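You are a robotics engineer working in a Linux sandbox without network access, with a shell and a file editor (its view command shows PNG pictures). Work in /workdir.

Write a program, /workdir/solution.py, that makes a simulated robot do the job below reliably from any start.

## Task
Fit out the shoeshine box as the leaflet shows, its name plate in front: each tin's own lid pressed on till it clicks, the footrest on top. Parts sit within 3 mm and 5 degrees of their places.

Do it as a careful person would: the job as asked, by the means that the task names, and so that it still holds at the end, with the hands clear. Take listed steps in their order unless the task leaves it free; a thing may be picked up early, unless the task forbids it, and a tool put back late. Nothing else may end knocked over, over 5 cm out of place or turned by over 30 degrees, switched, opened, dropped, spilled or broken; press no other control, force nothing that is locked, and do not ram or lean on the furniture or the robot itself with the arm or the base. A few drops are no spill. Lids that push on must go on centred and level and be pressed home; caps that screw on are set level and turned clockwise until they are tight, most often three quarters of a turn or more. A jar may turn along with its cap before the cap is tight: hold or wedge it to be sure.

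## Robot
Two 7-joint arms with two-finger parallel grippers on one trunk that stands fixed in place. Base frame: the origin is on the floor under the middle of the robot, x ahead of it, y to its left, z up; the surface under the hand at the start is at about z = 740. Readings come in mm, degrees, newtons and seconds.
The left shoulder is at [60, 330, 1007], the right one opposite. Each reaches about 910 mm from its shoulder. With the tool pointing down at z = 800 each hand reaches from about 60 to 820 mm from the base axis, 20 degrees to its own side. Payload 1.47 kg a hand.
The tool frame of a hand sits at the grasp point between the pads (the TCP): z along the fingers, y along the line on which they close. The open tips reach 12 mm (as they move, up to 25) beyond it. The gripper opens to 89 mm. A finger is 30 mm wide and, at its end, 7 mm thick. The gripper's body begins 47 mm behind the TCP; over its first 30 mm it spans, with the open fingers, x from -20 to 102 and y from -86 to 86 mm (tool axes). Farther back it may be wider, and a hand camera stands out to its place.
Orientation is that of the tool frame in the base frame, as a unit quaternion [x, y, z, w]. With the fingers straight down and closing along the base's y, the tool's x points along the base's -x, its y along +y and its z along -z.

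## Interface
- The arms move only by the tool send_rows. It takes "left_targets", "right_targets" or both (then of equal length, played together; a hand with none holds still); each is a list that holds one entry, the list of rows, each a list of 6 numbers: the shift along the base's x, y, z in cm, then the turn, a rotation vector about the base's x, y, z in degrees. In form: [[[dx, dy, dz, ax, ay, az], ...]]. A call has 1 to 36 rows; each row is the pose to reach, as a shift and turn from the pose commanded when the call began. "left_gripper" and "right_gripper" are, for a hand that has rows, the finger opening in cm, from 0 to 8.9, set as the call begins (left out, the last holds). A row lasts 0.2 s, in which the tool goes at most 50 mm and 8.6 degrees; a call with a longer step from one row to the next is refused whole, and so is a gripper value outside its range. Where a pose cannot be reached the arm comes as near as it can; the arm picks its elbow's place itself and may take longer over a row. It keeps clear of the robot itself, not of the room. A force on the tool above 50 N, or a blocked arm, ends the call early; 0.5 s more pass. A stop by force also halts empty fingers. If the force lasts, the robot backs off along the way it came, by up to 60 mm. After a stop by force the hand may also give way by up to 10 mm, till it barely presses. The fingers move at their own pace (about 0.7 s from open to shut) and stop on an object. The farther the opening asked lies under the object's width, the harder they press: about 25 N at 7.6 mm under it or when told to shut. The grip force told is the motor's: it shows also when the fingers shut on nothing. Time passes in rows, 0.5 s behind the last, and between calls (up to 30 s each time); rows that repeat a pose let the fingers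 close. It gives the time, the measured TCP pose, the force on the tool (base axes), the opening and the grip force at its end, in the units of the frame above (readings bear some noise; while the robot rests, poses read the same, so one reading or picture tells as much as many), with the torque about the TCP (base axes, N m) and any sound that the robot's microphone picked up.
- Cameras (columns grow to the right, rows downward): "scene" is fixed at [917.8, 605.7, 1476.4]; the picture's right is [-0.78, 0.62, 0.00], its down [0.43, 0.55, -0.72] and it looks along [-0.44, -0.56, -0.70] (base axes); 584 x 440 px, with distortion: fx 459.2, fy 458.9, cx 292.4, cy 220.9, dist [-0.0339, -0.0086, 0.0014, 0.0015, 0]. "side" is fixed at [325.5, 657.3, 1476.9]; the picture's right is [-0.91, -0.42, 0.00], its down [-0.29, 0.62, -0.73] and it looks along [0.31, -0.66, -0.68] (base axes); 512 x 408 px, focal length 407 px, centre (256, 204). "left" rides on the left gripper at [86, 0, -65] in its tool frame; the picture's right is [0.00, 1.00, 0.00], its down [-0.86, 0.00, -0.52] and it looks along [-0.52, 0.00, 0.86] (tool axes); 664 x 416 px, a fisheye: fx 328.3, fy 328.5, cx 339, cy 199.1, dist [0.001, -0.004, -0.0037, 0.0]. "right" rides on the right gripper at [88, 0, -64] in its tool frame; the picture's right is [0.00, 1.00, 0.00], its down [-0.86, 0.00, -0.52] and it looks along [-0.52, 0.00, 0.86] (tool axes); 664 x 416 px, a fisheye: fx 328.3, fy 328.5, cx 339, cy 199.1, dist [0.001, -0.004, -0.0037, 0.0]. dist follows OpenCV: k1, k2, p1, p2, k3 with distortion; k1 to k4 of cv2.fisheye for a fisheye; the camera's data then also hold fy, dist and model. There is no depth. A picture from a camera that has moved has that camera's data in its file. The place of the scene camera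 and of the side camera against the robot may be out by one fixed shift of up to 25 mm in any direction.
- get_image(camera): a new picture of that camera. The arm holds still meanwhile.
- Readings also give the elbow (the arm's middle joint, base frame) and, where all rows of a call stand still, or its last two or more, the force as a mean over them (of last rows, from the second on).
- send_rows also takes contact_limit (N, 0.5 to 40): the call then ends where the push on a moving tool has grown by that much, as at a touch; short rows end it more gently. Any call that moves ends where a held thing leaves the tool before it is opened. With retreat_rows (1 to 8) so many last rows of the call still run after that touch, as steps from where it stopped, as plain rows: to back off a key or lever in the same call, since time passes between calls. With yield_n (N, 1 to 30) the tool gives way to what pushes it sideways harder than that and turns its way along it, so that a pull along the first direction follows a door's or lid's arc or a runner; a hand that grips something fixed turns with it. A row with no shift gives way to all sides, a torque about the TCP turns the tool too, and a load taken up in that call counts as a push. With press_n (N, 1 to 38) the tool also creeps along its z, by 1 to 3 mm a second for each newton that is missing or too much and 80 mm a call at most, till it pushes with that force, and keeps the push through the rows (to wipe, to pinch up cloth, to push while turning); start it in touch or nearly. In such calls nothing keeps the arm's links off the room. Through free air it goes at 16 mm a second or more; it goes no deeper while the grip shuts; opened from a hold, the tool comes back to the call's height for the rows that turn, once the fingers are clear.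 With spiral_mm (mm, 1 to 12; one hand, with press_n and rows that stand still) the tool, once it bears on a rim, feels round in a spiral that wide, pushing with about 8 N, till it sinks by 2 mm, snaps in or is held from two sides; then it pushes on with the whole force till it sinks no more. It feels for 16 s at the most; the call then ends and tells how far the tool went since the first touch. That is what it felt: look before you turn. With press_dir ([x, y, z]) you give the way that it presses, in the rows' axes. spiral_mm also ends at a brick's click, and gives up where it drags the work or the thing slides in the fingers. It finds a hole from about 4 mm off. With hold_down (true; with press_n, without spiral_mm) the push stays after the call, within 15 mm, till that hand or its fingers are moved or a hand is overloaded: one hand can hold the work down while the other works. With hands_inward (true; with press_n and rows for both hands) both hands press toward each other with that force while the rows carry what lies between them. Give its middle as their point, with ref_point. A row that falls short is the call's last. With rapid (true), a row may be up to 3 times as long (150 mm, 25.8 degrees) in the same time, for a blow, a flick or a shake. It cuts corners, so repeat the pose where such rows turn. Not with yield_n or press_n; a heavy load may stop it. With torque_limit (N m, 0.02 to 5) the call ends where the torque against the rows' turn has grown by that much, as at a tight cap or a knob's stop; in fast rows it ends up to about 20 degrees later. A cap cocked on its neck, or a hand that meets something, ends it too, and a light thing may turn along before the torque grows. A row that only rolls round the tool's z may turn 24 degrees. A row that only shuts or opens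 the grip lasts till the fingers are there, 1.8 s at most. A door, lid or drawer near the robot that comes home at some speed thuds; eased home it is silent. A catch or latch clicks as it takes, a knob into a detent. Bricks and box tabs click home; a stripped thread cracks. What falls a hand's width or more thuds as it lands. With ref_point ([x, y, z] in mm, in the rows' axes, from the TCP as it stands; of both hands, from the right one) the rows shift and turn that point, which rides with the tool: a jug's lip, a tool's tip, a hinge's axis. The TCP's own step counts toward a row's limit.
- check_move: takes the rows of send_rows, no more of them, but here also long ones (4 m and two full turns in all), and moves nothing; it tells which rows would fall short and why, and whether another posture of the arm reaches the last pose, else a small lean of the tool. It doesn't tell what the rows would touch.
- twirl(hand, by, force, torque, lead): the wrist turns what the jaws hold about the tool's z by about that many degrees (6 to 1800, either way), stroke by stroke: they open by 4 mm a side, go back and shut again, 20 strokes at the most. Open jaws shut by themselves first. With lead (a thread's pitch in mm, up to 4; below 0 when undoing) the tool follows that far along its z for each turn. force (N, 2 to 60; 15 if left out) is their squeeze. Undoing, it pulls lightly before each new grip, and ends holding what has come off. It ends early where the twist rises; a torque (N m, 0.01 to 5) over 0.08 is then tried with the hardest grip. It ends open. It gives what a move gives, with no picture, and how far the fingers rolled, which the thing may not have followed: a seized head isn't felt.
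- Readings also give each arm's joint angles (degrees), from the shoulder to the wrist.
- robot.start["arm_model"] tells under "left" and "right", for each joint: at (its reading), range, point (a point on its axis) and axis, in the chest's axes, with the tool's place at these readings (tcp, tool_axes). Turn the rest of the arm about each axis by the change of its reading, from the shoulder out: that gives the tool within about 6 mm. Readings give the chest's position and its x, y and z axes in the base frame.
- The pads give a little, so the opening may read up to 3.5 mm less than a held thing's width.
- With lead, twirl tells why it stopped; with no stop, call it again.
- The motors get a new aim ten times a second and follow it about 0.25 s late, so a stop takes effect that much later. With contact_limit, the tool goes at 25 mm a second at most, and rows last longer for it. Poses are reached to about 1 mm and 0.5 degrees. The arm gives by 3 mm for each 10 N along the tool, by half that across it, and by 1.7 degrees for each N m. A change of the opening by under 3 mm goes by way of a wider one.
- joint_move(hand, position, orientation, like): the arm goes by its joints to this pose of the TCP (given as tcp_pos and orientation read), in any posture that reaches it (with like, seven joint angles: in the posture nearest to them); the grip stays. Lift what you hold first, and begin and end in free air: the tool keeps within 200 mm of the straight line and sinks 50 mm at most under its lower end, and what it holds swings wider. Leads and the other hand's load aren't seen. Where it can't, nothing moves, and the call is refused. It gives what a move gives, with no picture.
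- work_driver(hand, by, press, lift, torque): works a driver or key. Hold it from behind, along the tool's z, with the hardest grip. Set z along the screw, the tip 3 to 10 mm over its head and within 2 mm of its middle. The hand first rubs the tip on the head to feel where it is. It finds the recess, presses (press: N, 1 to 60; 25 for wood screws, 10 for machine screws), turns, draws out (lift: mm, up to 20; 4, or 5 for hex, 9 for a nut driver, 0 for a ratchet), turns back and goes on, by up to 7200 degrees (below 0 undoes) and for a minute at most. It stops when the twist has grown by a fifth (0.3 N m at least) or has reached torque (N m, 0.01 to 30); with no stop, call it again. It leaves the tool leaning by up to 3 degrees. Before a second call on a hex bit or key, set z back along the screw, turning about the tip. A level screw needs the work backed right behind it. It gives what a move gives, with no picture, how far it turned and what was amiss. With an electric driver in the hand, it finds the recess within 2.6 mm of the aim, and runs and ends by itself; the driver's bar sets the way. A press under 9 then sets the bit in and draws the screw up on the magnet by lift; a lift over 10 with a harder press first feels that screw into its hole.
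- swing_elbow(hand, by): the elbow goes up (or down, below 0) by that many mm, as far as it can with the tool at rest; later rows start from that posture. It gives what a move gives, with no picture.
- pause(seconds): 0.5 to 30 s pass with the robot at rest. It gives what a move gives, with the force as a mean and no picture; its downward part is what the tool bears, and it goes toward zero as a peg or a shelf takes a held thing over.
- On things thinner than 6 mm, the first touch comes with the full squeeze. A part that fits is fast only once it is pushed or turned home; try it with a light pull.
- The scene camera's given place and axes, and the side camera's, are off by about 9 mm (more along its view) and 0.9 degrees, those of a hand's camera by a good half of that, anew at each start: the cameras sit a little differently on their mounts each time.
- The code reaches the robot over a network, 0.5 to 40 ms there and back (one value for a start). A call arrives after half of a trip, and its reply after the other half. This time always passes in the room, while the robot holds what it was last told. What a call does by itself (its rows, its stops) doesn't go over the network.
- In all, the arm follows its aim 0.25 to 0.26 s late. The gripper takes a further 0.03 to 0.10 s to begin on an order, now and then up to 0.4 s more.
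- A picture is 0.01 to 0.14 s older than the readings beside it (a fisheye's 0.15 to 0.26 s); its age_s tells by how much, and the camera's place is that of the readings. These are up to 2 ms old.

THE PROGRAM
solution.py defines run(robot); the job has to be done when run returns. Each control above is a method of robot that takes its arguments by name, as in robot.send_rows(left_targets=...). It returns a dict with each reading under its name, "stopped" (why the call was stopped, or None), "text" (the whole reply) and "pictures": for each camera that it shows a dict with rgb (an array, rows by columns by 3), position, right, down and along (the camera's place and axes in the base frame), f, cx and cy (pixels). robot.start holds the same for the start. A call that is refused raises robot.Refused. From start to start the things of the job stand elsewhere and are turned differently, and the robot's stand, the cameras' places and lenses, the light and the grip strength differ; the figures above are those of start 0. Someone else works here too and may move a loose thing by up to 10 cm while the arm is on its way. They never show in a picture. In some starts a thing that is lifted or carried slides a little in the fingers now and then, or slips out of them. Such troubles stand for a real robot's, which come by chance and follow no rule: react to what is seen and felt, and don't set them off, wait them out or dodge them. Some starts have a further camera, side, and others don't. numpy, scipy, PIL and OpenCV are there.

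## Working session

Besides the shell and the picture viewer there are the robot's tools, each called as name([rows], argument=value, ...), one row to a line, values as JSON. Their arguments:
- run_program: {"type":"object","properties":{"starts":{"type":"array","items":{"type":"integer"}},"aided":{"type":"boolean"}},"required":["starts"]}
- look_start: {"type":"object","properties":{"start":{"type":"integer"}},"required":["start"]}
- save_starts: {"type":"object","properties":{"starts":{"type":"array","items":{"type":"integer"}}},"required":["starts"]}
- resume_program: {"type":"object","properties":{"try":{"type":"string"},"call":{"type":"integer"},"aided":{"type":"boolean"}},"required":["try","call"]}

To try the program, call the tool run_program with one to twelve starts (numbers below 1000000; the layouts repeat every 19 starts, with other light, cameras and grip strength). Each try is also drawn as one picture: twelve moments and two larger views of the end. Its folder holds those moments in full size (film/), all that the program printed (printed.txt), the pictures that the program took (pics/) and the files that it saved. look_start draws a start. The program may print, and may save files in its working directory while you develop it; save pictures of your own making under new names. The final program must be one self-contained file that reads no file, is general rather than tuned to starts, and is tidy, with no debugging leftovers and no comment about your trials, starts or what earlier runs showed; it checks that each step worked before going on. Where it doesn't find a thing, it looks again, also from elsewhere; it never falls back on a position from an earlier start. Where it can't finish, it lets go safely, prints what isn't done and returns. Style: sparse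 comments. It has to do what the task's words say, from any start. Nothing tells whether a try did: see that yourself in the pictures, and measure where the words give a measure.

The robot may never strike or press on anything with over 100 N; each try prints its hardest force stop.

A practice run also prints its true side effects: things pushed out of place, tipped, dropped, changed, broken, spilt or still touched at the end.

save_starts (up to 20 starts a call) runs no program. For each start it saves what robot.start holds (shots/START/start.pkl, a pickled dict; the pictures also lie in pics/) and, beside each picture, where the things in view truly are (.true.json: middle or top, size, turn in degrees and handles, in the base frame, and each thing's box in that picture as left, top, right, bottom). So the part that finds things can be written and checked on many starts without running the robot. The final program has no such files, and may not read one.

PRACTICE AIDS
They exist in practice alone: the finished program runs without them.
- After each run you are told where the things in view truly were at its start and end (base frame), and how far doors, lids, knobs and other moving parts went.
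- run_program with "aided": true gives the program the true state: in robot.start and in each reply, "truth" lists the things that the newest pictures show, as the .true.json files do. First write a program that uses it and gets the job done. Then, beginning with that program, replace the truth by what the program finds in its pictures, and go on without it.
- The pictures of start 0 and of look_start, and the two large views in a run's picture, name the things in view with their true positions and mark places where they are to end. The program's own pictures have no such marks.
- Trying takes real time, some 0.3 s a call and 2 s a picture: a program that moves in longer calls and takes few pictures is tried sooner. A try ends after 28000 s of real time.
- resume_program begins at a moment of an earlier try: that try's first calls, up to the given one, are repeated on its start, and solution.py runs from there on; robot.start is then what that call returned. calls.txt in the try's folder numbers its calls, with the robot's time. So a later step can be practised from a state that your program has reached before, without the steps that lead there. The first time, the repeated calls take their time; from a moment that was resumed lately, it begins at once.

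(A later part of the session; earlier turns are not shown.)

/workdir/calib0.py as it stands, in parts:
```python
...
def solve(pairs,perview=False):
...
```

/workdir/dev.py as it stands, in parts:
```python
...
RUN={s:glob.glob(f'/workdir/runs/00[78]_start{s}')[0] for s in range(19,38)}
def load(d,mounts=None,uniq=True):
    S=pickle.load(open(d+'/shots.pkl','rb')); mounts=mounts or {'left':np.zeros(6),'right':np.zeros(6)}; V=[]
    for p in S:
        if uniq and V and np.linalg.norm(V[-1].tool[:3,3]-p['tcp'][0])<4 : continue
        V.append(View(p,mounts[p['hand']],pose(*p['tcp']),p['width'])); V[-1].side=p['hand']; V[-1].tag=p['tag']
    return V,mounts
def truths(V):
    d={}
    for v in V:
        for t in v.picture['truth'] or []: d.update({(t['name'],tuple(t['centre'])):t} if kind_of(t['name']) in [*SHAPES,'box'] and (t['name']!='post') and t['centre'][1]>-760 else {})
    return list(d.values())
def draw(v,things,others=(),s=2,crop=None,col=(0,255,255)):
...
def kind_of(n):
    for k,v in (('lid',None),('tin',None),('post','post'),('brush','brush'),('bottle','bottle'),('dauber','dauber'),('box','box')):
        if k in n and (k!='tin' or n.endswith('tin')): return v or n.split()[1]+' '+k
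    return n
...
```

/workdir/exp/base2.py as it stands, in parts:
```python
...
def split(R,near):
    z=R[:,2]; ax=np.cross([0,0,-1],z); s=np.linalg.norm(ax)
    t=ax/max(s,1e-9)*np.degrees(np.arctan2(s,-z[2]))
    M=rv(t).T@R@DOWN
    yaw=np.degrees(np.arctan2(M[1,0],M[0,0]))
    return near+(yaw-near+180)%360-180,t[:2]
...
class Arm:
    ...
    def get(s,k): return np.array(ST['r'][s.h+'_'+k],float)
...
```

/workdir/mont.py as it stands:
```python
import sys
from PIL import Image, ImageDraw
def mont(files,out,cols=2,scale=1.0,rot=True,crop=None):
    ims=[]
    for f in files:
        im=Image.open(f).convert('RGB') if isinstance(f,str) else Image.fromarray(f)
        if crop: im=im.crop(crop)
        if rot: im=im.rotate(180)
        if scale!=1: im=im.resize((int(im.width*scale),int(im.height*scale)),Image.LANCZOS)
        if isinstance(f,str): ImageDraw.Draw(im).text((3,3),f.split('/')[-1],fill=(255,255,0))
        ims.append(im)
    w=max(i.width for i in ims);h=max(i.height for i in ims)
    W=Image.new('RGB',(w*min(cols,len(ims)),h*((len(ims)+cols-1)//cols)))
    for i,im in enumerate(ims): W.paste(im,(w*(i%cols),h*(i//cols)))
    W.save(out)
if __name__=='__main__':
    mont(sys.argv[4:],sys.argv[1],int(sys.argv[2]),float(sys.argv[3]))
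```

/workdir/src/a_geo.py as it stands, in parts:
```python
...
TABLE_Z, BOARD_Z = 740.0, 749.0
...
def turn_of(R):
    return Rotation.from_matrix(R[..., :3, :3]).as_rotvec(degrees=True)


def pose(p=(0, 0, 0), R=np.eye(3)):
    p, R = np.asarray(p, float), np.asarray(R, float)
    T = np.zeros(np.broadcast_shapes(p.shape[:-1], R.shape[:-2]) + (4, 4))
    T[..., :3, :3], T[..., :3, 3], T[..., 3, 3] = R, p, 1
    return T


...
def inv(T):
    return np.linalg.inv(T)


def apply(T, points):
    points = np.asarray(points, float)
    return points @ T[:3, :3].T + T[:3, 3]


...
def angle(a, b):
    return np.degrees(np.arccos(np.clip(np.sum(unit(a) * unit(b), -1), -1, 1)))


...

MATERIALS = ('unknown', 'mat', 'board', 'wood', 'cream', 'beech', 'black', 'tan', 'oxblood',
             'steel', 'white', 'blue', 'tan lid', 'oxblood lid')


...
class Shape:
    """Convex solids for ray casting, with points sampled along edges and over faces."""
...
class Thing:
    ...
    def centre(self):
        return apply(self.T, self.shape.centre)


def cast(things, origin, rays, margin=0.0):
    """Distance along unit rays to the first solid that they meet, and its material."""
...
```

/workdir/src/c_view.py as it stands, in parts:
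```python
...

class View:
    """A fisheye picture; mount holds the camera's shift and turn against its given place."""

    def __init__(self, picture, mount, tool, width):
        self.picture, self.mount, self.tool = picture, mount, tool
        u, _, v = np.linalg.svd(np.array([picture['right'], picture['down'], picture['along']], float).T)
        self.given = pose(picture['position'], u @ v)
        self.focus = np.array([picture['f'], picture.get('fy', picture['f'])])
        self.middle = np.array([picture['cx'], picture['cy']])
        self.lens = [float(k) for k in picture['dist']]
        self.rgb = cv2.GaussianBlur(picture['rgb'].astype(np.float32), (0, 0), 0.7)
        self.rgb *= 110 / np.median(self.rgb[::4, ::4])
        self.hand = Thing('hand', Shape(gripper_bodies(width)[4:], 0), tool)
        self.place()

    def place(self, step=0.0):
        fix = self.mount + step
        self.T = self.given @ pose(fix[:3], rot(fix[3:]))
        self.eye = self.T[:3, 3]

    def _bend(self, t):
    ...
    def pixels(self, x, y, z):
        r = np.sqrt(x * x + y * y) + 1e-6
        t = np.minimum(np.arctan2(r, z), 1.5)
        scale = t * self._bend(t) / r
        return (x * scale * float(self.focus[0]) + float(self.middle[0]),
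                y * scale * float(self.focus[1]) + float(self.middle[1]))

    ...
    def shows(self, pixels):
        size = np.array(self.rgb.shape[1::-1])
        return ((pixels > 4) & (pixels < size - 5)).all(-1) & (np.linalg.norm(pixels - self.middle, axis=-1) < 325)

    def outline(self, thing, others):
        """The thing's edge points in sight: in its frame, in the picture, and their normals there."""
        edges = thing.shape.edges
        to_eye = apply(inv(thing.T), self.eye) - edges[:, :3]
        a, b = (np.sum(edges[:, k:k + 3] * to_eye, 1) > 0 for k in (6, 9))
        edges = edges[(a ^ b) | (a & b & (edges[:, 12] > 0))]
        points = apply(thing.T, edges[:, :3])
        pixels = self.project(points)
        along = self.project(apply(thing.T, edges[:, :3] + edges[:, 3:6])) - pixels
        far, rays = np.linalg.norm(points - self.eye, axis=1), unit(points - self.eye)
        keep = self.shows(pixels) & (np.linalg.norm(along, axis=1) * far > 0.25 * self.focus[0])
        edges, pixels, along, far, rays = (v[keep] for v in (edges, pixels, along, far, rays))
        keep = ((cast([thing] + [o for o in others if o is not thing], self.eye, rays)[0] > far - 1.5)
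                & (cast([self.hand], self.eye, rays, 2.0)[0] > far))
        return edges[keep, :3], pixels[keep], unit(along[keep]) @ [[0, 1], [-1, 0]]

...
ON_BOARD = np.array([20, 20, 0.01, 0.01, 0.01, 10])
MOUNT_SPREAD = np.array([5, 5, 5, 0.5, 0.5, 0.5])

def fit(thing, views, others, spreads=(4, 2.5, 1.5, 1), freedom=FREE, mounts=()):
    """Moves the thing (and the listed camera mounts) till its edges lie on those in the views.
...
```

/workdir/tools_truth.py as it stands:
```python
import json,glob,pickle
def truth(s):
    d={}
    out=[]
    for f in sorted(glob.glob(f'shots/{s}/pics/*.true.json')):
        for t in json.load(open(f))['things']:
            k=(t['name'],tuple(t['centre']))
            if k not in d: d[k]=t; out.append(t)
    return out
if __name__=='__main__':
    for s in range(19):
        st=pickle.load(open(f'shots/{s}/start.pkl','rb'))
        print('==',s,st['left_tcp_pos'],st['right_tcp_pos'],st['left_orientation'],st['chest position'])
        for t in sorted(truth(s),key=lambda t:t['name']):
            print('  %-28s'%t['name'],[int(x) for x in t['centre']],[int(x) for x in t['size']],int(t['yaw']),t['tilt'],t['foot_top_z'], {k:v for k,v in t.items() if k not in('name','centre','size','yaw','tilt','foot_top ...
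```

View /workdir/v/a.png

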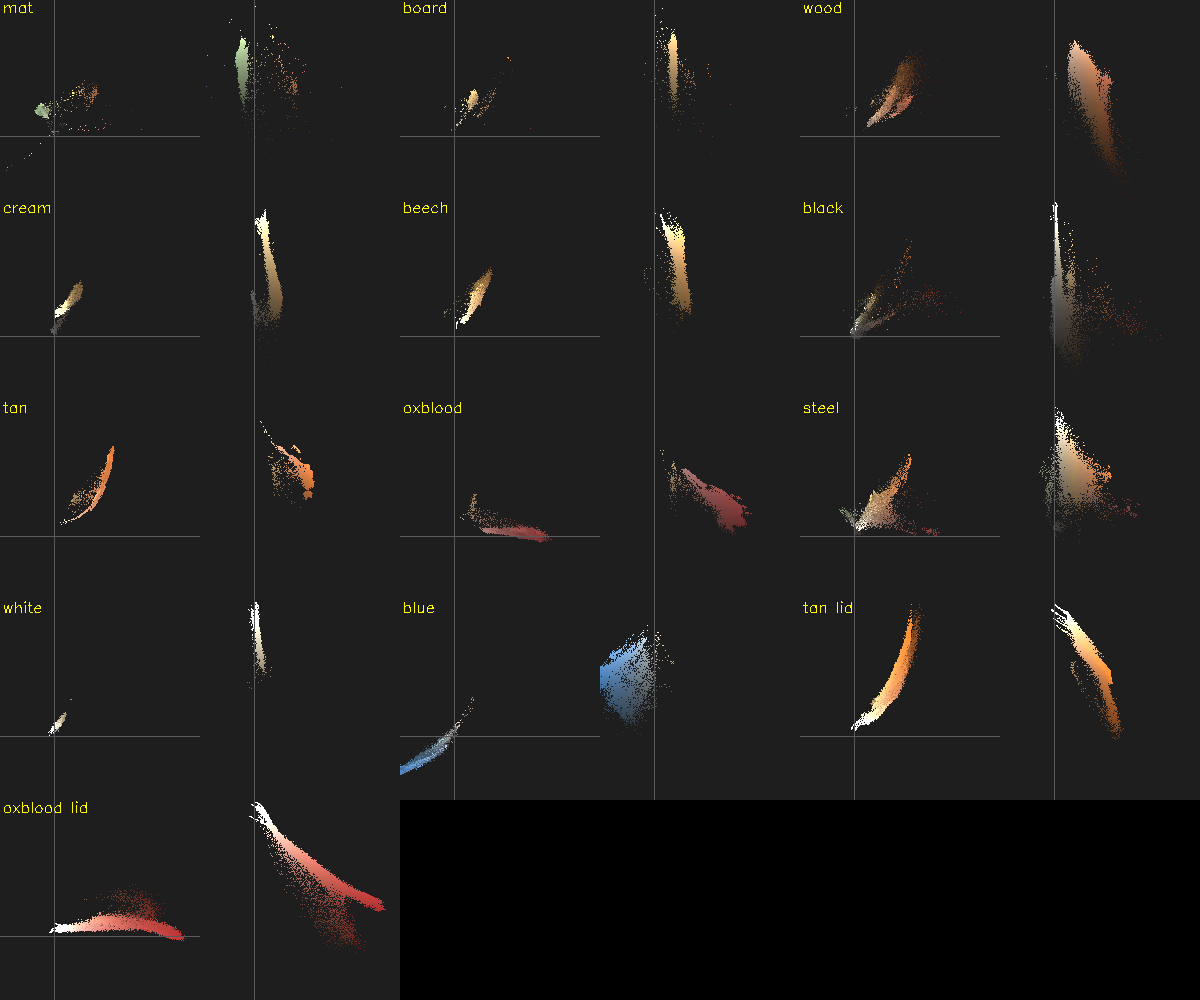

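```bash
cd /workdir && cat > t5.py <<'E'
import pickle,numpy as np
D=pickle.load(open('colours.pkl','rb'))
for k,c in D.items():
    if k=='unknown': continue
    L=np.log(c+6); f=np.c_[L[:,0]-L[:,1],L[:,1]-L[:,2],L.mean(1)]
    g=f*[2,1.5,1]; m=np.median(g,0); ok=np.linalg.norm(g-m,axis=1)<np.percentile(np.linalg.norm(g-m,axis=1),98)
    u=np.linalg.svd(g[ok]-m,full_matrices=False)[2][0]; u*=np.sign(u[2]); t=(g-m)@u; q=np.argsort(t); n=len(q)
    out=[];sd=[]
    for a,b in ((.01,.06),(.4,.6),(.95,.99)):
        i=q[int(a*n):int(b*n)]; out.append(tuple(int(x) for x in np.median(c[i],0))); sd.append((1.48*np.median(abs(f[i]-np.median(f[i],0)),0)).round(3))
    print(repr(k),':',out,*sd)
E
python3 t5.py
```

```text
'mat' : [(71, 81, 60), (101, 117, 87), (134, 154, 111)] [0.016 0.017 0.068] [0.018 0.018 0.021] [0.012 0.014 0.038]
'board' : [(101, 80, 52), (151, 121, 78), (183, 147, 94)] [0.018 0.029 0.077] [0.009 0.015 0.018] [0.02  0.026 0.034]
'wood' : [(46, 23, 8), (116, 76, 50), (150, 113, 88)] [0.039 0.071 0.142] [0.036 0.062 0.087] [0.031 0.037 0.056]
'cream' : [(64, 49, 29), (113, 91, 57), (237, 214, 159)] [0.037 0.057 0.069] [0.018 0.027 0.088] [0.014 0.025 0.031]
'beech' : [(86, 59, 29), (157, 118, 74), (208, 179, 140)] [0.032 0.038 0.052] [0.015 0.04  0.046] [0.021 0.051 0.071]
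'black' : [(26, 23, 19), (51, 48, 43), (168, 163, 146)] [0.084 0.098 0.085] [0.037 0.022 0.057] [0.009 0.025 0.174]
'tan' : [(155, 79, 28), (151, 80, 35), (166, 106, 75)] [0.009 0.026 0.058] [0.011 0.026 0.066] [0.089 0.06  0.096]
'oxblood' : [(72, 24, 24), (82, 33, 32), (107, 70, 64)] [0.021 0.023 0.053] [0.029 0.026 0.071] [0.044 0.02  0.078]
'steel' : [(84, 53, 34), (106, 84, 59), (170, 155, 131)] [0.168 0.318 0.249] [0.053 0.076 0.089] [0.031 0.036 0.114]
'white' : [(108, 98, 81), (170, 162, 142), (272, 265, 238)] [0.018 0.023 0.047] [0.012 0.014 0.047] [0.014 0.023 0.051]
'blue' : [(70, 75, 75), (49, 72, 98), (46, 89, 136)] [0.031 0.036 0.261] [0.032 0.021 0.469] [0.016 0.018 0.087]
'tan lid' : [(168, 86, 20), (182, 111, 54), (237, 195, 157)] [0.018 0.109 0.242] [0.034 0.064 0.101] [0.036 0.026 0.065]
'oxblood lid' : [(131, 30, 29), (154, 75, 63), (259, 232, 211)] [0.028 0.029 0.035] [0.078 0.039 0.104] [0.053 0.027 0.119]
```

```bash
cd /workdir && python3 - <<'E'
s=open('src/a_geo.py').read()
s=s.replace("""MATERIALS = ('unknown', 'mat', 'board', 'wood', 'cream', 'beech', 'black', 'tan', 'oxblood',
             'steel', 'white', 'blue', 'tan lid', 'oxblood lid')
""","""# Each material's colour in shade, in plain light and in glare, and how far its hue strays.
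COLOURS = {
    'mat': ((60, 68, 51), (101, 117, 87), (134, 154, 111), 0.024),
    'board': ((85, 67, 43), (150, 120, 78), (183, 147, 94), 0.020),
    'wood': ((46, 23, 8), (116, 74, 48), (155, 116, 92), 0.055),
    'cream': ((64, 49, 29), (135, 111, 72), (240, 218, 163), 0.030),
    'beech': ((86, 59, 29), (157, 118, 73), (208, 176, 134), 0.033),
    'black': ((22, 19, 16), (48, 45, 41), (150, 146, 131), 0.045),
    'tan': ((110, 52, 18), (153, 80, 33), (185, 135, 105), 0.040),
    'oxblood': ((50, 16, 16), (82, 33, 32), (125, 95, 88), 0.045),
    'steel': ((60, 50, 38), (110, 94, 72), (200, 192, 170), 0.080),
    'white': ((100, 90, 74), (170, 162, 142), (270, 263, 236), 0.028),
    'blue': ((22, 42, 72), (46, 85, 130), (130, 150, 170), 0.065),
    'tan lid': ((95, 45, 10), (185, 105, 42), (245, 215, 185), 0.055),
    'oxblood lid': ((70, 18, 16), (145, 48, 42), (240, 205, 190), 0.075),
}
MATERIALS = ('unknown', *COLOURS)
""")
open('src/a_geo.py','w').write(s)
s=open('src/c_view.py').read()
s=s.replace('''class View:
''','''HUE_LOW, HUE_STEP, HUE_CELLS = np.array([-0.9, -0.7, 2.4]), np.array([0.0125, 0.0175, 0.15]), (200, 130, 24)


def hue(rgb):
    r, g, b = np.moveaxis(np.log(np.maximum(rgb, 0) + 6), -1, 0)
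    return np.stack([r - g, g - b, (r + g + b) / 3], -1)


def colour_table():
    """Log likelihood of each colour under each material."""
    axes = [low + step * np.arange(n) for low, step, n in zip(HUE_LOW, HUE_STEP, HUE_CELLS)]
    t = np.linspace(-1, 1, 41)
    share = np.exp(-2 * t * t) / np.exp(-2 * t * t).sum()
    table = []
    for *colours, stray in COLOURS.values():
        line = hue(np.stack([np.interp(t, (-1, 0, 1), c) for c in np.transpose(colours)], 1))
        bells = [np.exp(-0.5 * ((axis - line[:, k, None]) / s) ** 2) / (2.5 * s)
                 for k, (axis, s) in enumerate(zip(axes, (stray, 1.3 * stray, 0.2)))]
        table.append(np.log(np.einsum('t,ti,tj,tk->ijk', share, *bells, optimize=True) + 0.3).ravel())
    return np.array([np.max(table, 0) - 0.5] + table, np.float32)


LIKELIHOOD = colour_table()


class View:
''')
s=s.replace('''        self.eye = self.T[:3, 3]
''','''        self.eye, self.layers, self.backdrop = self.T[:3, 3], {}, None
''')
s=s.replace('''        self.place()

''','''        self.cells = self.grain = None
        self.place()

''',1)
s=s.replace('''    def outline(''','''    def set_backdrop(self, things):
        """Notes, at half size, what the known things leave unexplained in the picture."""
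        key = [(id(t), t.T.tobytes()) for t in things]
        if key == self.backdrop:
            return
        rgb = self.rgb[::2, ::2]
        if not self.layers:
            grid = np.mgrid[:rgb.shape[0], :rgb.shape[1]][::-1].reshape(2, -1).T * 2.0
            self.grid = self.rays(grid).astype(np.float32)
            self.free = np.where(self.shows(grid), cast([self.hand], self.eye, self.grid, 3.0)[0], 0)
        self.depth, material = self.free.astype(np.float32), np.zeros(len(self.free), int)
        for k, thing in zip(key, things):
            if k not in self.layers:
                depth, kind = cast([thing], self.eye, self.grid)
                hit = np.flatnonzero(depth < np.inf)
                self.layers[k] = hit, depth[hit].astype(np.float32), kind[hit].astype(np.uint8)
            hit, depth, kind = self.layers[k]
            front = depth < self.depth[hit]
            self.depth[hit[front]], material[hit[front]] = depth[front], kind[front]
        self.layers, self.backdrop = {k: self.layers[k] for k in key}, key
        rgb = rgb.reshape(-1, 3)
        ground = np.flatnonzero(np.isin(material, (1, 2, 3)) & (self.depth < 550))[::5]
        if len(ground) > 200:
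            ground = ground[material[ground] < 3] if np.sum(material[ground] < 3) > 500 else ground
            ratio = np.array([c[1] for c in COLOURS.values()])[material[ground] - 1] / (rgb[ground] + 1)
            rgb = rgb * np.median(ratio / ratio[:, 1:2], 0) * np.median(ratio[:, 1])
        cells = np.clip(np.rint((hue(rgb) - HUE_LOW) / HUE_STEP), 0, np.array(HUE_CELLS) - 1).astype(int)
        self.cells = np.ravel_multi_index(cells.T, HUE_CELLS)
        self.explained = LIKELIHOOD[material, self.cells]

    def gain(self, material, at):
        return np.clip(LIKELIHOOD[material, self.cells[at]] - self.explained[at], -2.5, 2.5)

    def edge_grain(self):
        """Strength and doubled angle of the edge at each pixel, as a vector."""
        if self.grain is None:
            tinted = 2.5 * self.rgb - 1.5 * self.rgb.mean(2, keepdims=True)
            level = self.rgb.mean(2, keepdims=True) + 60
            gx, gy = (cv2.Sobel(tinted, -1, k, 1 - k, scale=0.125) / level for k in (1, 0))
            grain = np.dstack([(gx * gx - gy * gy).sum(2), 2 * (gx * gy).sum(2)])
            power = (gx * gx + gy * gy).sum(2)
            grain /= (0.5 * (power + cv2.dilate(power, np.ones((5, 5)))) + 0.05 ** 2)[..., None]
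            self.grain = cv2.GaussianBlur(grain, (0, 0), 1.0).reshape(-1, 2).T.copy()
        return self.grain

    def locate(self, x, y, z):
        """For points in the camera's frame: their pixel, its half-size cell, and whether they are in sight."""
        u, v = self.pixels(x, y, z)
        h, w = self.rgb.shape[:2]
        at = (np.clip(v * 0.5 + 0.5, 0, (h - 1) // 2).astype(int) * ((w + 1) // 2)
              + np.clip(u * 0.5 + 0.5, 0, (w - 1) // 2).astype(int))
        return u, v, at, (self.depth[at] + 5) ** 2 > x * x + y * y + z * z

    def outline(''')
s+='''
def rate(shape, poses, views, detail=1.0):
    """How well colours and edges in the views bear out each pose, and how much of it they show."""
    pick = np.random.default_rng(0)
    share = np.cumsum(shape.faces[:, 6])
    count = int(160 * detail)
    faces = shape.faces[np.searchsorted(share, (np.arange(count) + pick.random(count)) / count * share[-1])]
    edges = pick.permutation(shape.edges)[:int(detail * min(len(shape.edges), 900) * (detail > 0.4))]
    faces, edges = faces.astype(np.float32), edges.astype(np.float32)
    colour, outline, sight = np.zeros((3, len(poses)))
    for view in views:
        centres = poses[:, :3, :3] @ shape.centre + poses[:, :3, 3]
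        far = np.linalg.norm(centres - view.eye, axis=1)
        near = np.flatnonzero((far < 520) & (angle(centres - view.eye, view.T[:3, 2])
                                             < 52 + np.degrees(shape.radius / far)))
        if not len(near):
            continue
        T = (inv(view.T) @ poses[near]).astype(np.float32)
        eye = -np.einsum('nji,nj->ni', T[:, :3, :3], T[:, :3, 3])
        trust = np.minimum(1, (300 / far[near]) ** 2)

        def facing(samples, k):
            return eye @ samples[:, k:k + 3].T - np.sum(samples[:, :3] * samples[:, k:k + 3], 1)

        def seen_from(points, mask):
            return [(T[:, k, :3] @ points.T + T[:, k, 3:])[mask] for k in range(3)]

        slant = facing(faces, 3) / far[near, None]
        i, j = np.nonzero(slant > 0)
        _, _, at, seen = view.locate(*seen_from(faces[:, :3], slant > 0))
        area = slant[i, j] * seen
        colour[near] += trust * np.bincount(i, area * view.gain(faces[j, 7].astype(int), at), len(near)) * 4 / count
        in_sight = np.bincount(i, area, len(near)) / np.maximum(np.bincount(i, slant[i, j], len(near)), 1e-6)
        sight[near] += trust * in_sight
        if len(edges):
            a, b = facing(edges, 6) > 0, facing(edges, 9) > 0
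            drawn = (a ^ b) | (a & b & (edges[:, 12] > 0))
            i = np.nonzero(drawn)[0]
            u, v, _, seen = view.locate(*seen_from(edges[:, :3], drawn))
            du, dv = view.pixels(*seen_from(edges[:, :3] + edges[:, 3:6], drawn))
            du, dv = du - u, dv - v
            h, w = view.rgb.shape[:2]
            at = np.clip(v + 0.5, 0, h - 1).astype(int) * w + np.clip(u + 0.5, 0, w - 1).astype(int)
            c, s = view.edge_grain()
            agree = (c[at] * (dv * dv - du * du) - 2 * s[at] * du * dv) / (du * du + dv * dv + 1e-3)
            outline[near] += trust * np.bincount(i, agree * seen, len(near)) / np.maximum(drawn.sum(1), 1)
    return colour / (sight + 0.5), outline / (sight + 0.5), sight


class Relief:
    """The height of the highest surface over each spot of the table."""
    STEP, LOW, SIZE = 1.0, np.array([0, -950]), (1250, 1900)

    def __init__(self, things):
        self.height = np.full(self.SIZE, TABLE_Z, np.float32)
        self.grown = {}
        for thing in things:
            if getattr(thing, 'relief', (None,))[0] != thing.T.tobytes():
                thing.relief = thing.T.tobytes(), *self._tops(thing)
            window, tops = thing.relief[1:]
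            self.height[window] = np.maximum(self.height[window], tops)

    def _tops(self, thing):
        cells = (apply(thing.T, thing.shape.corners)[:, :2] - self.LOW) / self.STEP
        low, high = (np.clip(v.astype(int), 0, self.SIZE) for v in (cells.min(0), cells.max(0) + 2))
        window = np.s_[low[0]:high[0], low[1]:high[1]]
        spots = np.mgrid[window].reshape(2, -1).T * self.STEP + self.LOW
        depth = cast([thing], np.c_[spots, np.full(len(spots), 1500)], np.tile(-Z, (len(spots), 1)))[0]
        return window, (1500 - depth).reshape(high - low).astype(np.float32)

    def under(self, points, margin=0):
        """Height below the points, with all things grown sideways by the margin (or shrunk)."""
        if margin not in self.grown:
            shape = cv2.MORPH_ELLIPSE if margin < 10 else cv2.MORPH_RECT
            disc = cv2.getStructuringElement(shape, (2 * abs(margin) + 1,) * 2)
            self.grown[margin] = (cv2.dilate if margin > 0 else cv2.erode)(self.height, disc)
        i, j = (np.clip((points[..., k] - self.LOW[k]) / self.STEP + 0.5, 0, self.SIZE[k] - 1).astype(int) for k in (0, 1))
        return self.grown[margin][i, j]

    def rested(self, shape, poses):
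        """The poses, raised or lowered till the shape touches what is below it."""
        points = placed(poses, shape.edges[::len(shape.edges) // 150 + 1, :3])
        poses = poses.copy()
        poses[:, 2, 3] += (self.under(points, -2) - points[..., 2]).max(1)
        return poses


def placed(poses, points):
    return points @ poses[..., :3, :3].swapaxes(-1, -2) + poses[..., None, :3, 3]


def search(shape, lies, views, relief, region, hints=(), count=3, seeds=3000):
    """The likeliest places of a shape within the region, by trial and selection among poses."""
    chance = np.random.default_rng(1)
    tried = [np.reshape(hints, (-1, 4, 4))]
    for view in views:
        everywhere = np.arange(len(view.cells))
        for material in np.unique(shape.faces[:, 7]).astype(int):
            faces = shape.faces[shape.faces[:, 7] == material]
            fresh = (view.gain(material, everywhere) > 1) & (view.depth > 60) & (view.depth < 520)
            fresh = cv2.erode(fresh.astype(np.uint8).reshape(view.rgb[::2, ::2].shape[:2]), np.ones((2, 2)))
            at = np.flatnonzero(fresh)
            spots = view.eye + view.grid[at] * view.depth[at, None]
            inside = region(spots)
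            if not inside.any():
                continue
            n = int(seeds / len(views) * (0.2 + faces[:, 6].sum() / shape.faces[:, 6].sum()))
            k = chance.choice(np.flatnonzero(inside), n)
            R = (Rotation.from_rotvec(np.outer(chance.random(n) * 2 * np.pi, Z)).as_matrix()
                 @ np.array(lies)[chance.integers(len(lies), size=n)])
            face = np.einsum('nij,nj->ni', R, faces[chance.integers(len(faces), size=n), :3])
            rise = face[:, 2] - (R[:, 2] @ shape.corners.T).min(1)
            rays = view.grid[at[k]]
            tried.append(pose(spots[k] - rays * (rise / np.maximum(-rays[:, 2], 0.3))[:, None] - face, R))
    poses, kept = np.concatenate(tried), []
    for stage, (size, detail) in enumerate(((1, 0.3), (0.7, 0.3), (0.5, 0.5), (0.35, 0.5), (0.25, 0.5), (0.15, 1), (0.1, 1), (0, 1))):
        poses = relief.rested(shape, poses)
        centres = placed(poses, shape.centre[None])[:, 0]
        poses, centres = poses[region(centres)], centres[region(centres)]
        if not len(poses):
            return []
        colour, outline, _ = rate(shape, poses, views, detail)
        order, kept = np.argsort(-colour - 4 * outline), []
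        while len(order) and len(kept) < (max(count + 2, int(40 * size)) if size else count):
            kept.append(order[0])
            order = order[np.linalg.norm(centres[order] - centres[order[0]], axis=1) > 12]
        n = 70 if size else 1
        stride = chance.normal(size=(len(kept), n, 6)) * size * chance.random((len(kept), n, 1)) * 2
        stride[:, 0] = 0
        stride[..., 3:5] *= chance.random((len(kept), n, 1)) < 0.4
        R = Rotation.from_rotvec(stride[..., 3:].reshape(-1, 3) * (0.25, 0.25, min(0.6, 16 / shape.radius))).as_matrix()
        about = np.repeat(centres[kept], n, 0)
        poses = pose(about + 9 * stride[..., :3].reshape(-1, 3) - np.einsum('nij,nj->ni', R, about), R) @ np.repeat(poses[kept], n, 0)
    return list(poses)


def calibrate(box, views):
    """Finds how each hand camera sits on its mount, and the box with it."""
    mounts = list({id(v.mount): v.mount for v in views}.values())
    shifts = np.mgrid[-18:19:2, -18:19:2, -15:16:5].reshape(3, -1).T
    rows, misses = [], []
    for view in views:
        view.set_backdrop([])
        axes = np.linalg.svd([box.centre - view.eye])[2][::-1].T
        local = view.outline(box, [])[0]
        if len(local) < 150:
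            continue
        sighted = Shape.__new__(Shape)
        sighted.__dict__ = dict(BOX.__dict__, edges=BOX.edges[np.isin(BOX.edges[:, :3] @ (1, 0.37, 0.013), local @ (1, 0.37, 0.013))])
        best = shifts[rate(sighted, pose(shifts @ axes.T) @ box.T, [view], 0.5)[1].argmax()]
        row = np.zeros((3, 2 + 6 * len(mounts)))
        k = 2 + 6 * [id(m) for m in mounts].index(id(view.mount))
        row[:, :2] = np.eye(3, 2)
        row[:, k:k + 6] = -np.c_[view.T[:3, :3], np.radians(np.cross(view.T[:3, :3].T, box.centre - view.eye)).T]
        rows.append(axes.T @ row * [[1], [1], [0.4]]), misses.append(best * (1, 1, 0.4))
    if len(rows) < 3:
        return 0.0
    rows, misses = np.concatenate(rows), np.concatenate(misses)
    prior, change = np.diag(1.5 / np.r_[10, 10, np.tile(MOUNT_SPREAD, len(mounts))] ** 2), np.zeros(rows.shape[1])
    for scale in (20, 10, 5, 3, 2, 2):
        w = 1 / (1 + ((misses - rows @ change) / scale) ** 2)
        change = np.linalg.solve(rows.T @ (rows * w[:, None]) + prior, rows.T @ (w * misses))
    box.T = pose((*change[:2], 0)) @ box.T
    for k, mount in enumerate(mounts):
        mount += change[2 + 6 * k:8 + 6 * k]
    for view in views:
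        view.place()
    return fit(box, views, [], (3, 2, 1.5, 1, 1), ON_BOARD, mounts)

'''
open('src/c_view.py','w').write(s)
E
cat > t1.py <<'E'
from dev import *
out={}
for s in range(19,38):
    V,M=load(RUN[s]); t0=time.time()
    f=[t for t in truths(V) if t['name']=='footrest'][0]['centre']; B=np.array([f[0]+145,f[1],749])
    box=Thing('box',BOX,pose(B+[3,-2,0])); bench=Thing('bench',BENCH,pose(B))
    W=[v for v in V if v.tag=='survey']
    sup=calibrate(box,W)
    print(s,len(W),box.T[:2,3]-B[:2],turn_of(box.T)[2].round(2),M['left'],M['right'],round(sup,2),round(time.time()-t0,1))
    out[s]=(M,box.T)
pickle.dump(out,open('calib.pkl','wb'))
E
python3 t1.py
```

```text
19 10 [-0.19  0.43] 0.09 [-1.43 -1.93  5.73  0.32 -0.35 -0.18] [-3.45 -1.83  6.06 -0.24  0.33 -0.11] 0.66 2.8
20 8 [ 0.48 -1.03] 0.01 [ 0.8   2.76  5.49 -0.   -0.35 -0.11] [ 1.31  1.49 -0.62  0.13  0.12  0.06] 0.65 2.5
21 14 [0.18 0.59] 0.03 [ 3.1  -4.01 -1.14  0.11 -0.45  0.  ] [ 5.56 -0.48  1.4   0.2   0.07 -0.06] 0.66 4.1
22 14 [-0.52 -0.27] 0.07 [ 7.77 -3.47 12.8  -0.11  0.17  0.15] [-5.21 -1.02  3.01 -0.28  0.34  0.01] 0.66 3.4
23 14 [-0.    0.73] 0.02 [-1.09 -0.62  6.46 -0.48 -0.15  0.41] [ 3.34  2.69  8.52 -0.16  0.01 -0.56] 0.69 3.2
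24 14 [-0.13  0.59] 0.08 [ 7.59 -0.38  8.35 -0.37 -0.03  0.27] [-3.8  -3.63  3.01  0.25  0.53  0.15] 0.7 3.3
25 14 [-0.21  0.5 ] 0.08 [ 2.51  0.13 -0.45  0.68 -0.16  0.02] [ 3.91 -2.13 -5.15  0.12  0.19 -0.06] 0.7 3.2
26 14 [0.07 0.72] 0.04 [ 4.06  2.15  3.12  0.56 -0.24 -0.3 ] [-10.24   4.49  -8.09   0.17   0.23  -0.23] 0.63 3.0
27 14 [0.03 0.46] 0.09 [ 1.65  4.54  7.62 -0.01 -0.35  0.16] [ 0.72  2.44 -9.66  0.11  0.56 -0.15] 0.65 3.0
28 14 [-0.12  0.65] 0.11 [-1.29  3.51  7.39  0.32 -0.3   0.13] [-4.85 -1.76 -2.93  0.25  0.06  0.17] 0.68 3.9
29 14 [0.47 0.61] 0.09 [ 0.76 -2.43 -9.6  -0.3  -0.52  0.13] [ 2.07 -4.17  3.82 -0.13  0.34 -0.35] 0.61 4.5
30 14 [ 0.07 -0.26] 0.06 [ 1.1  -0.3  -5.41 -0.02 -0.13 -0.23] [ 1.79  2.01  6.6  -0.41  0.7  -0.44] 0.68 3.9
31 10 [0.31 0.47] -0.03 [-4.42  5.3   4.31  0.14 -0.22  0.51] [ 1.34 -5.35 -7.46 -0.38  0.01 -0.31] 0.66 3.1
32 14 [ 0.43 -0.2 ] 0.04 [-0.34 -2.64  7.75  0.15 -0.23  0.24] [ 4.8   3.16 -1.5   0.53 -0.02 -0.1 ] 0.67 4.7
33 11 [-0.05  0.55] 0.07 [ 5.1  -3.19 -2.2  -0.79 -0.2  -0.12] [-1.58 -1.42 15.02  0.3  -0.07  0.15] 0.68 3.1
34 14 [ 0.15 -0.35] 0.03 [ 1.86 -0.63  1.96  0.42 -0.1  -0.45] [ 0.97 -0.75 -1.65  0.03  0.11  0.14] 0.66 4.9
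35 14 [0.22 0.22] 0.09 [ 1.4   3.26 -2.96 -0.25 -0.09  0.23] [ 2.93  5.89 -1.79  0.6   0.17 -0.24] 0.67 5.4
36 14 [-0.01  0.11] 0.08 [-3.79  4.48  9.54  0.59  0.53 -0.02] [ -0.53  -3.05 -11.69   0.18   0.07  -0.03] 0.67 5.5
37 14 [-0.04 -0.62] 0.06 [-4.78  6.31 17.88 -0.07 -0.31  0.15] [-0.14  2.21 -5.63  0.5  -0.14  0.2 ] 0.68 5.7
```

```bash
cd /workdir && sed -i 's/MOUNT_SPREAD = np.array(\[5, 5, 5, 0.5/MOUNT_SPREAD = np.array([5, 5, 8, 0.5/' src/c_view.py && cat > t6.py <<'E'
from dev import *
C=pickle.load(open('calib.pkl','rb'))
UP,DN,SX,SY=np.eye(3),rot(180,0,0),rot(0,90,0),rot(90,0,0)
LIES={'divider':[UP,UP,SX],'tin':[UP]*4+[DN,SY],'lid':[UP]*4+[DN],'brush':[UP]*3+[DN,SX],'bottle':[UP,SY],'dauber':[UP,rot(97,0,0)],'post':[SY,SY,SY,UP,SX],'footrest':[UP,UP,DN]}
names=['footrest','long divider','short divider','short divider','bottle','tan lid','oxblood lid','black lid','tan tin','oxblood tin','black tin','post','post','dauber','brush']
for s in map(int,sys.argv[1:]):
    M,T=C[s]; V,M=load(RUN[s],M); W=[v for v in V if v.tag=='survey']; TR=truths(V)
    known=[Thing('bench',BENCH,T),Thing('box',BOX,T)]; t0=time.time(); line=[]
    region=lambda p:(abs(p[:,1]-T[1,3])<580)&(p[:,0]>T[0,3]-400)&(p[:,0]<T[0,3]+300)
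    for n in names:
        for v in W: v.set_backdrop(known)
        sh=SHAPES[n]; rel=Relief(known); hints=[T@pose(p) for p in ((135,0,0),(115,335,0),(115,-335,0))] if 'div' in n else ()
        res=[]
        for P in search(sh,LIES[n.split()[-1]],W,rel,region,hints):
            th=Thing(n,sh,P); near=[v for v in W if np.linalg.norm(v.eye-th.centre)<480]
            sup=fit(th,near,known,(2.5,1.5,1)); c,o,si=rate(sh,th.T[None],W); res.append((c[0]+4*o[0],c[0],o[0],sup,si[0],th))
        res.sort(key=lambda r:-r[0]); th=res[0][-1]; known.append(th)
        tt=min([t for t in TR if kind_of(t['name'])==n],key=lambda t:np.linalg.norm(th.centre-t['centre']),default=None)
        e=th.centre-tt['centre'] if tt else np.full(3,np.nan)
        sec=[r for r in res if np.linalg.norm(r[-1].centre-th.centre)>25]
        bad=not(abs(e).max()<2) or abs(angle(th.T[:3,2],Z)-tt['tilt'])>3
        if bad or len(sys.argv)==2: print(s,'%13s'%n,'BAD' if bad else '   ',e.round(1),'tilt',angle(th.T[:3,2],Z).round(1),tt and tt['tilt'],np.array(res[0][:5]),'2nd',np.array(sec[0][:5]) if sec else '',round(time.time()-t0,1))
        line.append('%.1f'%res[0][0])
    print(s,' '.join(line),round(time.time()-t0),flush=True)
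    pickle.dump([(t.name,t.T) for t in known],open(f'found{s}.pkl','wb'))
E
python3 t6.py 32
```

```text
32      footrest     [ 0.  -0.1 -0.1] tilt 0.2 0 [3.92 2.05 0.47 0.79 3.9 ] 2nd  16.7
32  long divider     [ 0.4 -0.4  0.1] tilt 0.9 0 [2.31 0.89 0.35 0.78 3.72] 2nd  22.4
32 short divider     [ 1.1 -0.7 -0.4] tilt 2.5 0 [2.22 0.65 0.39 0.78 2.59] 2nd [2.18 0.62 0.39 0.78 2.66] 25.1
32 short divider BAD [1.2 1.9 0.8] tilt 3.1 0 [2.14 0.62 0.38 0.76 2.71] 2nd  28.3
32        bottle     [-0.1  0.1  1.4] tilt 0.8 0 [2.6  1.16 0.36 0.77 1.8 ] 2nd  31.4
32       tan lid     [0.2 0.1 1.5] tilt 2.0 0 [4.36 2.51 0.46 0.61 4.24] 2nd [2.74 1.3  0.36 0.45 4.16] 34.6
32   oxblood lid BAD [1.  0.1 3.1] tilt 0.2 0 [3.68 1.9  0.45 0.61 3.78] 2nd  36.8
32     black lid     [-0.6  0.   0.4] tilt 1.5 0 [3.76 2.06 0.42 0.64 3.92] 2nd [2.61 1.54 0.27 0.52 3.09] 38.7
32       tan tin BAD [ 0.1  0.4 -0.1] tilt 3.4 0 [3.71 1.85 0.47 0.64 4.17] 2nd [2.16 1.67 0.12 0.26 3.67] 41.4
32   oxblood tin BAD [-0.2 -0.3 -0.1] tilt 4.3 0 [3.36 1.82 0.39 0.64 4.65] 2nd [1.52 0.83 0.17 0.36 1.21] 43.7
32     black tin BAD [-2.   0.4 -2.9] tilt 14.2 13 [2.74 1.52 0.31 0.68 3.07] 2nd [1.75 1.01 0.19 0.31 1.29] 45.1
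32          post     [-0.2 -0.1 -0.7] tilt 90.0 90 [4.46 2.96 0.37 0.71 5.51] 2nd [4.07 2.64 0.36 0.62 3.34] 48.3
32          post     [ 0.2 -0.6  0.9] tilt 90.2 90 [4.31 2.7  0.4  0.66 3.23] 2nd  51.0
32        dauber BAD [ 0.1 -0.   2.1] tilt 1.2 0 [2.4  1.32 0.27 0.72 3.58] 2nd [1.88 1.17 0.18 0.33 1.47] 53.3
32         brush BAD [-0.4 -1.1  2.7] tilt 2.5 0 [2.35 1.14 0.3  0.58 1.31] 2nd  55.0
32 3.9 2.3 2.2 2.1 2.6 4.4 3.7 3.8 3.7 3.4 2.7 4.5 4.3 2.4 2.3 55
```

```bash
cd /workdir && export OMP_NUM_THREADS=1 OPENBLAS_NUM_THREADS=1 && (python3 t6.py 19 20 21 22 23 24 25 26 27 > o1.txt 2>&1 &  python3 t6.py 28 29 30 31 33 34 35 36 37 > o2.txt 2>&1 ; wait) ; cat o1.txt o2.txt | awk '{ if ($0 ~ /BAD/) { match($0,/\[[^]]*\]/); e=substr($0,RSTART+1,RLENGTH-2); split(e,a," "); m=0; for(i in a){v=a[i]<0?-a[i]:a[i]; if(v>m||a[i]=="nan")m=v}; if(m>3.5||e ~ /nan/) print } else print }' | cut -c1-150
```

```text
19      footrest BAD [-1.4 12.7 -0.6] tilt 0.6 0 [3.14 1.63 0.38 0.71 2.29] 2nd  9.8
19       tan lid BAD [0.1 0.3 3.7] tilt 5.1 0 [4.5  2.54 0.49 0.57 3.37] 2nd [2.53 1.22 0.33 0.52 2.29] 19.3
19   oxblood lid BAD [0.8 0.8 4.9] tilt 4.8 0 [3.79 1.94 0.46 0.58 3.92] 2nd  21.6
19         brush BAD [1.2 0.9 5. ] tilt 4.6 0 [1.72 0.68 0.26 0.43 4.18] 2nd  39.3
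19 3.1 2.2 2.2 2.1 2.1 4.5 3.8 3.9 3.5 2.9 3.6 4.1 3.9 2.3 1.7 39
20 short divider BAD [ 1.8 -1.8  3.8] tilt 4.9 0 [2.37 0.64 0.43 0.73 2.6 ] 2nd  13.7
20 short divider BAD [ -13. -303.    0.] tilt 28.3 0 [1.63 0.95 0.17 0.22 1.44] 2nd [1.51 0.78 0.18 0.   0.57] 15.4
20   oxblood lid BAD [ 5.3 -0.7 -2.8] tilt 1.0 0 [2.21 1.24 0.24 0.62 0.55] 2nd [1.72 0.29 0.36 0.47 3.43] 20.3
20     black lid BAD [  1.1 688.4   7.9] tilt 10.9 0 [3.34 1.95 0.35 0.49 3.86] 2nd [2.69 1.59 0.28 0.72 0.99] 22.1
20     black tin BAD [   3.9 -687.8   -4.4] tilt 4.8 0 [2.8  1.59 0.3  0.7  0.99] 2nd  28.2
20         brush BAD [ 15.8  -7.4 -14.9] tilt 3.3 0 [1.48 0.92 0.14 0.77 0.33] 2nd  34.1
20 3.6 2.3 2.4 1.6 2.5 3.4 2.2 3.3 3.7 3.6 2.8 4.2 2.5 2.0 1.5 34
21      footrest BAD [-0.5 12.9 -0.6] tilt 0.6 0 [3.33 1.69 0.41 0.69 4.25] 2nd  12.1
21 3.3 2.5 2.2 2.1 2.6 4.1 3.5 3.7 3.7 3.6 3.9 4.4 4.0 2.2 2.0 59
22 3.8 2.4 2.3 2.1 2.4 4.4 3.8 3.8 3.5 3.5 3.4 4.1 3.7 1.9 1.8 53
23          post BAD [2.8 1.2 4.5] tilt 89.6 90 [3.21 1.76 0.36 0.66 1.25] 2nd [0. 0. 0. 0. 0.] 45.5
23 3.7 2.4 2.3 2.1 2.0 4.2 3.7 3.8 3.7 3.5 3.8 3.8 3.2 1.5 1.9 51
24 3.8 2.3 2.3 2.2 2.9 4.4 3.8 3.8 3.5 3.5 3.6 4.4 4.2 2.4 1.9 55
25 short divider BAD [0.3 0.7 5.7] tilt 4.0 0 [2.48 0.71 0.44 0.72 2.6 ] 2nd [2.13 0.61 0.38 0.8  2.61] 21.1
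25 4.0 2.4 2.5 2.1 2.7 4.3 3.8 3.8 3.6 3.5 3.6 4.3 3.6 2.3 2.7 47
26 short divider BAD [0.6 1.2 6.1] tilt 4.6 0 [2.34 0.61 0.43 0.68 2.67] 2nd  22.1
26        dauber BAD [-464.8 -336.5   -9.9] tilt 59.9 0 [2.13 1.54 0.15 0.26 1.98] 2nd [1.88 1.39 0.12 0.31 1.75] 46.6
26         brush BAD [478.3 333.   14.3] tilt 10.9 0 [ 0.4  -0.01  0.1   0.25  2.43] 2nd [0.37 0.16 0.05 0.18 0.29] 48.8
26 3.7 2.4 2.3 2.3 2.4 4.4 3.9 3.8 3.7 3.6 3.4 3.9 3.8 2.1 0.4 49
27 short divider BAD [ 0.9 -1.7  5.6] tilt 5.3 0 [2.26 0.67 0.4  0.75 2.69] 2nd  24.8
27   oxblood lid BAD [2.1 0.7 5.7] tilt 3.2 0 [3.54 1.8  0.44 0.68 2.97] 2nd [1.93 0.44 0.37 0.52 4.27] 32.9
27         brush BAD [-8.7 -1.2 -9.8] tilt 6.3 0 [2.44 1.43 0.25 0.77 1.  ] 2nd  48.7
27 3.8 2.4 2.4 2.3 2.7 4.2 3.5 3.8 3.7 3.6 2.6 3.6 2.1 2.0 2.4 49
28         brush BAD [0.3 0.3 3.8] tilt 2.8 0 [2.03 0.84 0.3  0.5  3.97] 2nd  53.1
28 3.8 2.5 2.4 2.2 2.4 4.4 3.8 3.8 3.7 3.5 3.8 4.3 4.2 2.8 2.0 53
29 short divider BAD [0.2 0.6 5.8] tilt 2.1 0 [2.32 0.66 0.41 0.69 2.67] 2nd [2.22 0.64 0.39 0.68 2.64] 19.7
29 short divider BAD [0.1 0.2 3.6] tilt 1.5 0 [2.26 0.63 0.41 0.68 2.57] 2nd  22.2
29        dauber BAD [1.4 0.9 4.8] tilt 0.8 0 [2.45 1.37 0.27 0.59 2.1 ] 2nd [1.96 1.31 0.16 0.27 2.03] 51.8
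29         brush BAD [-0.6 -0.5  5.1] tilt 43.8 10 [2.32 1.27 0.26 0.43 2.13] 2nd  54.4
29 3.6 2.4 2.3 2.3 2.7 4.3 3.8 3.8 3.7 3.5 3.4 3.9 3.6 2.5 2.3 54
30     black tin BAD [-2.4  0.2 -5.4] tilt 8.5 12 [2.94 1.71 0.31 0.62 2.12] 2nd  45.7
30 3.7 2.4 2.2 2.2 2.6 4.2 3.6 3.8 3.6 3.5 2.9 3.9 3.5 2.4 2.2 59
31 short divider BAD [ 2.6 -7.5 -0.7] tilt 3.6 0 [2.13 0.58 0.39 0.7  1.46] 2nd  14.2
31   oxblood lid BAD [1.2 0.1 3.8] tilt 1.5 0 [3.81 2.   0.45 0.63 3.69] 2nd  19.2
31          post BAD [11.3 16.4 -2. ] tilt 91.7 90 [2.81 1.99 0.21 0.56 0.7 ] 2nd [2.14 1.5  0.16 0.32 1.21] 28.6
31 3.5 2.0 2.2 2.1 2.0 4.4 3.8 3.8 3.0 3.0 3.2 4.3 2.8 1.5 1.8 33
33     black lid BAD [1.2 0.9 3.7] tilt 6.8 0 [3.64 1.9  0.44 0.62 3.81] 2nd [3.39 2.08 0.33 0.47 2.68] 22.7
33 3.3 2.2 2.2 2.1 2.3 4.4 3.5 3.6 3.4 3.0 4.0 3.6 1.6 1.9 1.5 37
34 short divider BAD [ 0.6 -4.2  5.4] tilt 5.1 0 [2.27 0.65 0.41 0.67 2.82] 2nd  23.2
34          post BAD [ 3.5 -1.   3.7] tilt 90.1 90 [3.23 1.74 0.37 0.59 1.31] 2nd  45.1
34          post BAD [-13.9  13.6  -1.1] tilt 90.2 91 [2.41 1.65 0.19 0.44 2.2 ] 2nd  47.5
34 3.7 2.5 2.2 2.3 2.5 4.2 3.8 3.8 3.5 3.5 3.5 3.2 2.4 1.7 2.1 54
35 3.8 2.3 2.3 2.3 2.4 4.4 3.8 3.8 3.7 3.4 3.2 4.1 4.0 2.5 2.7 53
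36 3.5 2.2 2.2 2.0 2.2 4.3 3.9 3.8 3.6 3.4 3.5 4.1 2.5 2.6 1.9 50
37 short divider BAD [ -12.  -309.1  -12.5] tilt 82.0 0 [2.39 1.15 0.31 0.61 2.14] 2nd [2.08 0.64 0.36 0.78 2.66] 22.0
37 3.8 2.4 2.4 2.4 2.3 4.2 3.7 3.8 3.7 3.6 3.6 4.1 3.9 2.1 2.9 46
```

```bash
cd /workdir && cat > t7.py <<'E'
from dev import *
V,M=load('runs/003_start0'); V=[v for v in V if v.tag in('survey','part') and v.picture.get('tcp') is not None]
box=Thing('box',BOX,pose((616,-67,749))); print(calibrate(box,[v for v in V if v.tag=='survey']),box.T[:3,3],M)
from tools_truth import truth
th={t.name:t for t in map(true_thing,truth(0)) if t}
ims=[]
for n in sys.argv[1:]:
    t=th[n]; W=sorted(V,key=lambda v:np.linalg.norm(v.eye-t.centre)); W=[v for v in W if len(v.outline(t,[])[0])>20][:8]
    print(n,fit(t,W,[box],(3,2,1.5,1),ON_BOARD),t.centre)
    W=sorted(W[:6],key=lambda v:angle(v.eye-t.centre,Z))
    for v in (W[0],W[-3],W[-2],W[-1]):
        d=np.linalg.norm(v.eye-t.centre); s=min(7,140/(t.shape.radius*328/d)); ims.append(draw(v,[t],[box],s,(t.centre,165)))
mont(ims,'v/a.png',4,1,False)
E
python3 t7.py "tan lid" "tan tin" brush dauber
```

```text
0.6772205213683187 [615.85 -66.44 749.  ] {'left': array([ 4.7 ,  0.3 , 10.45,  0.27,  0.36, -0.16]), 'right': array([ 3.79,  8.38, -5.26, -0.26,  0.68,  0.06])}
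tan lid 0.3705226381865864 [ 500.2  -287.92  754.  ]
tan tin 0.24204774939534365 [500.81 237.37 759.  ]
brush 0.3047912069989328 [ 642.98 -379.49  770.  ]
dauber 0.25129573597106153 [562.76 195.4  783.  ]
```

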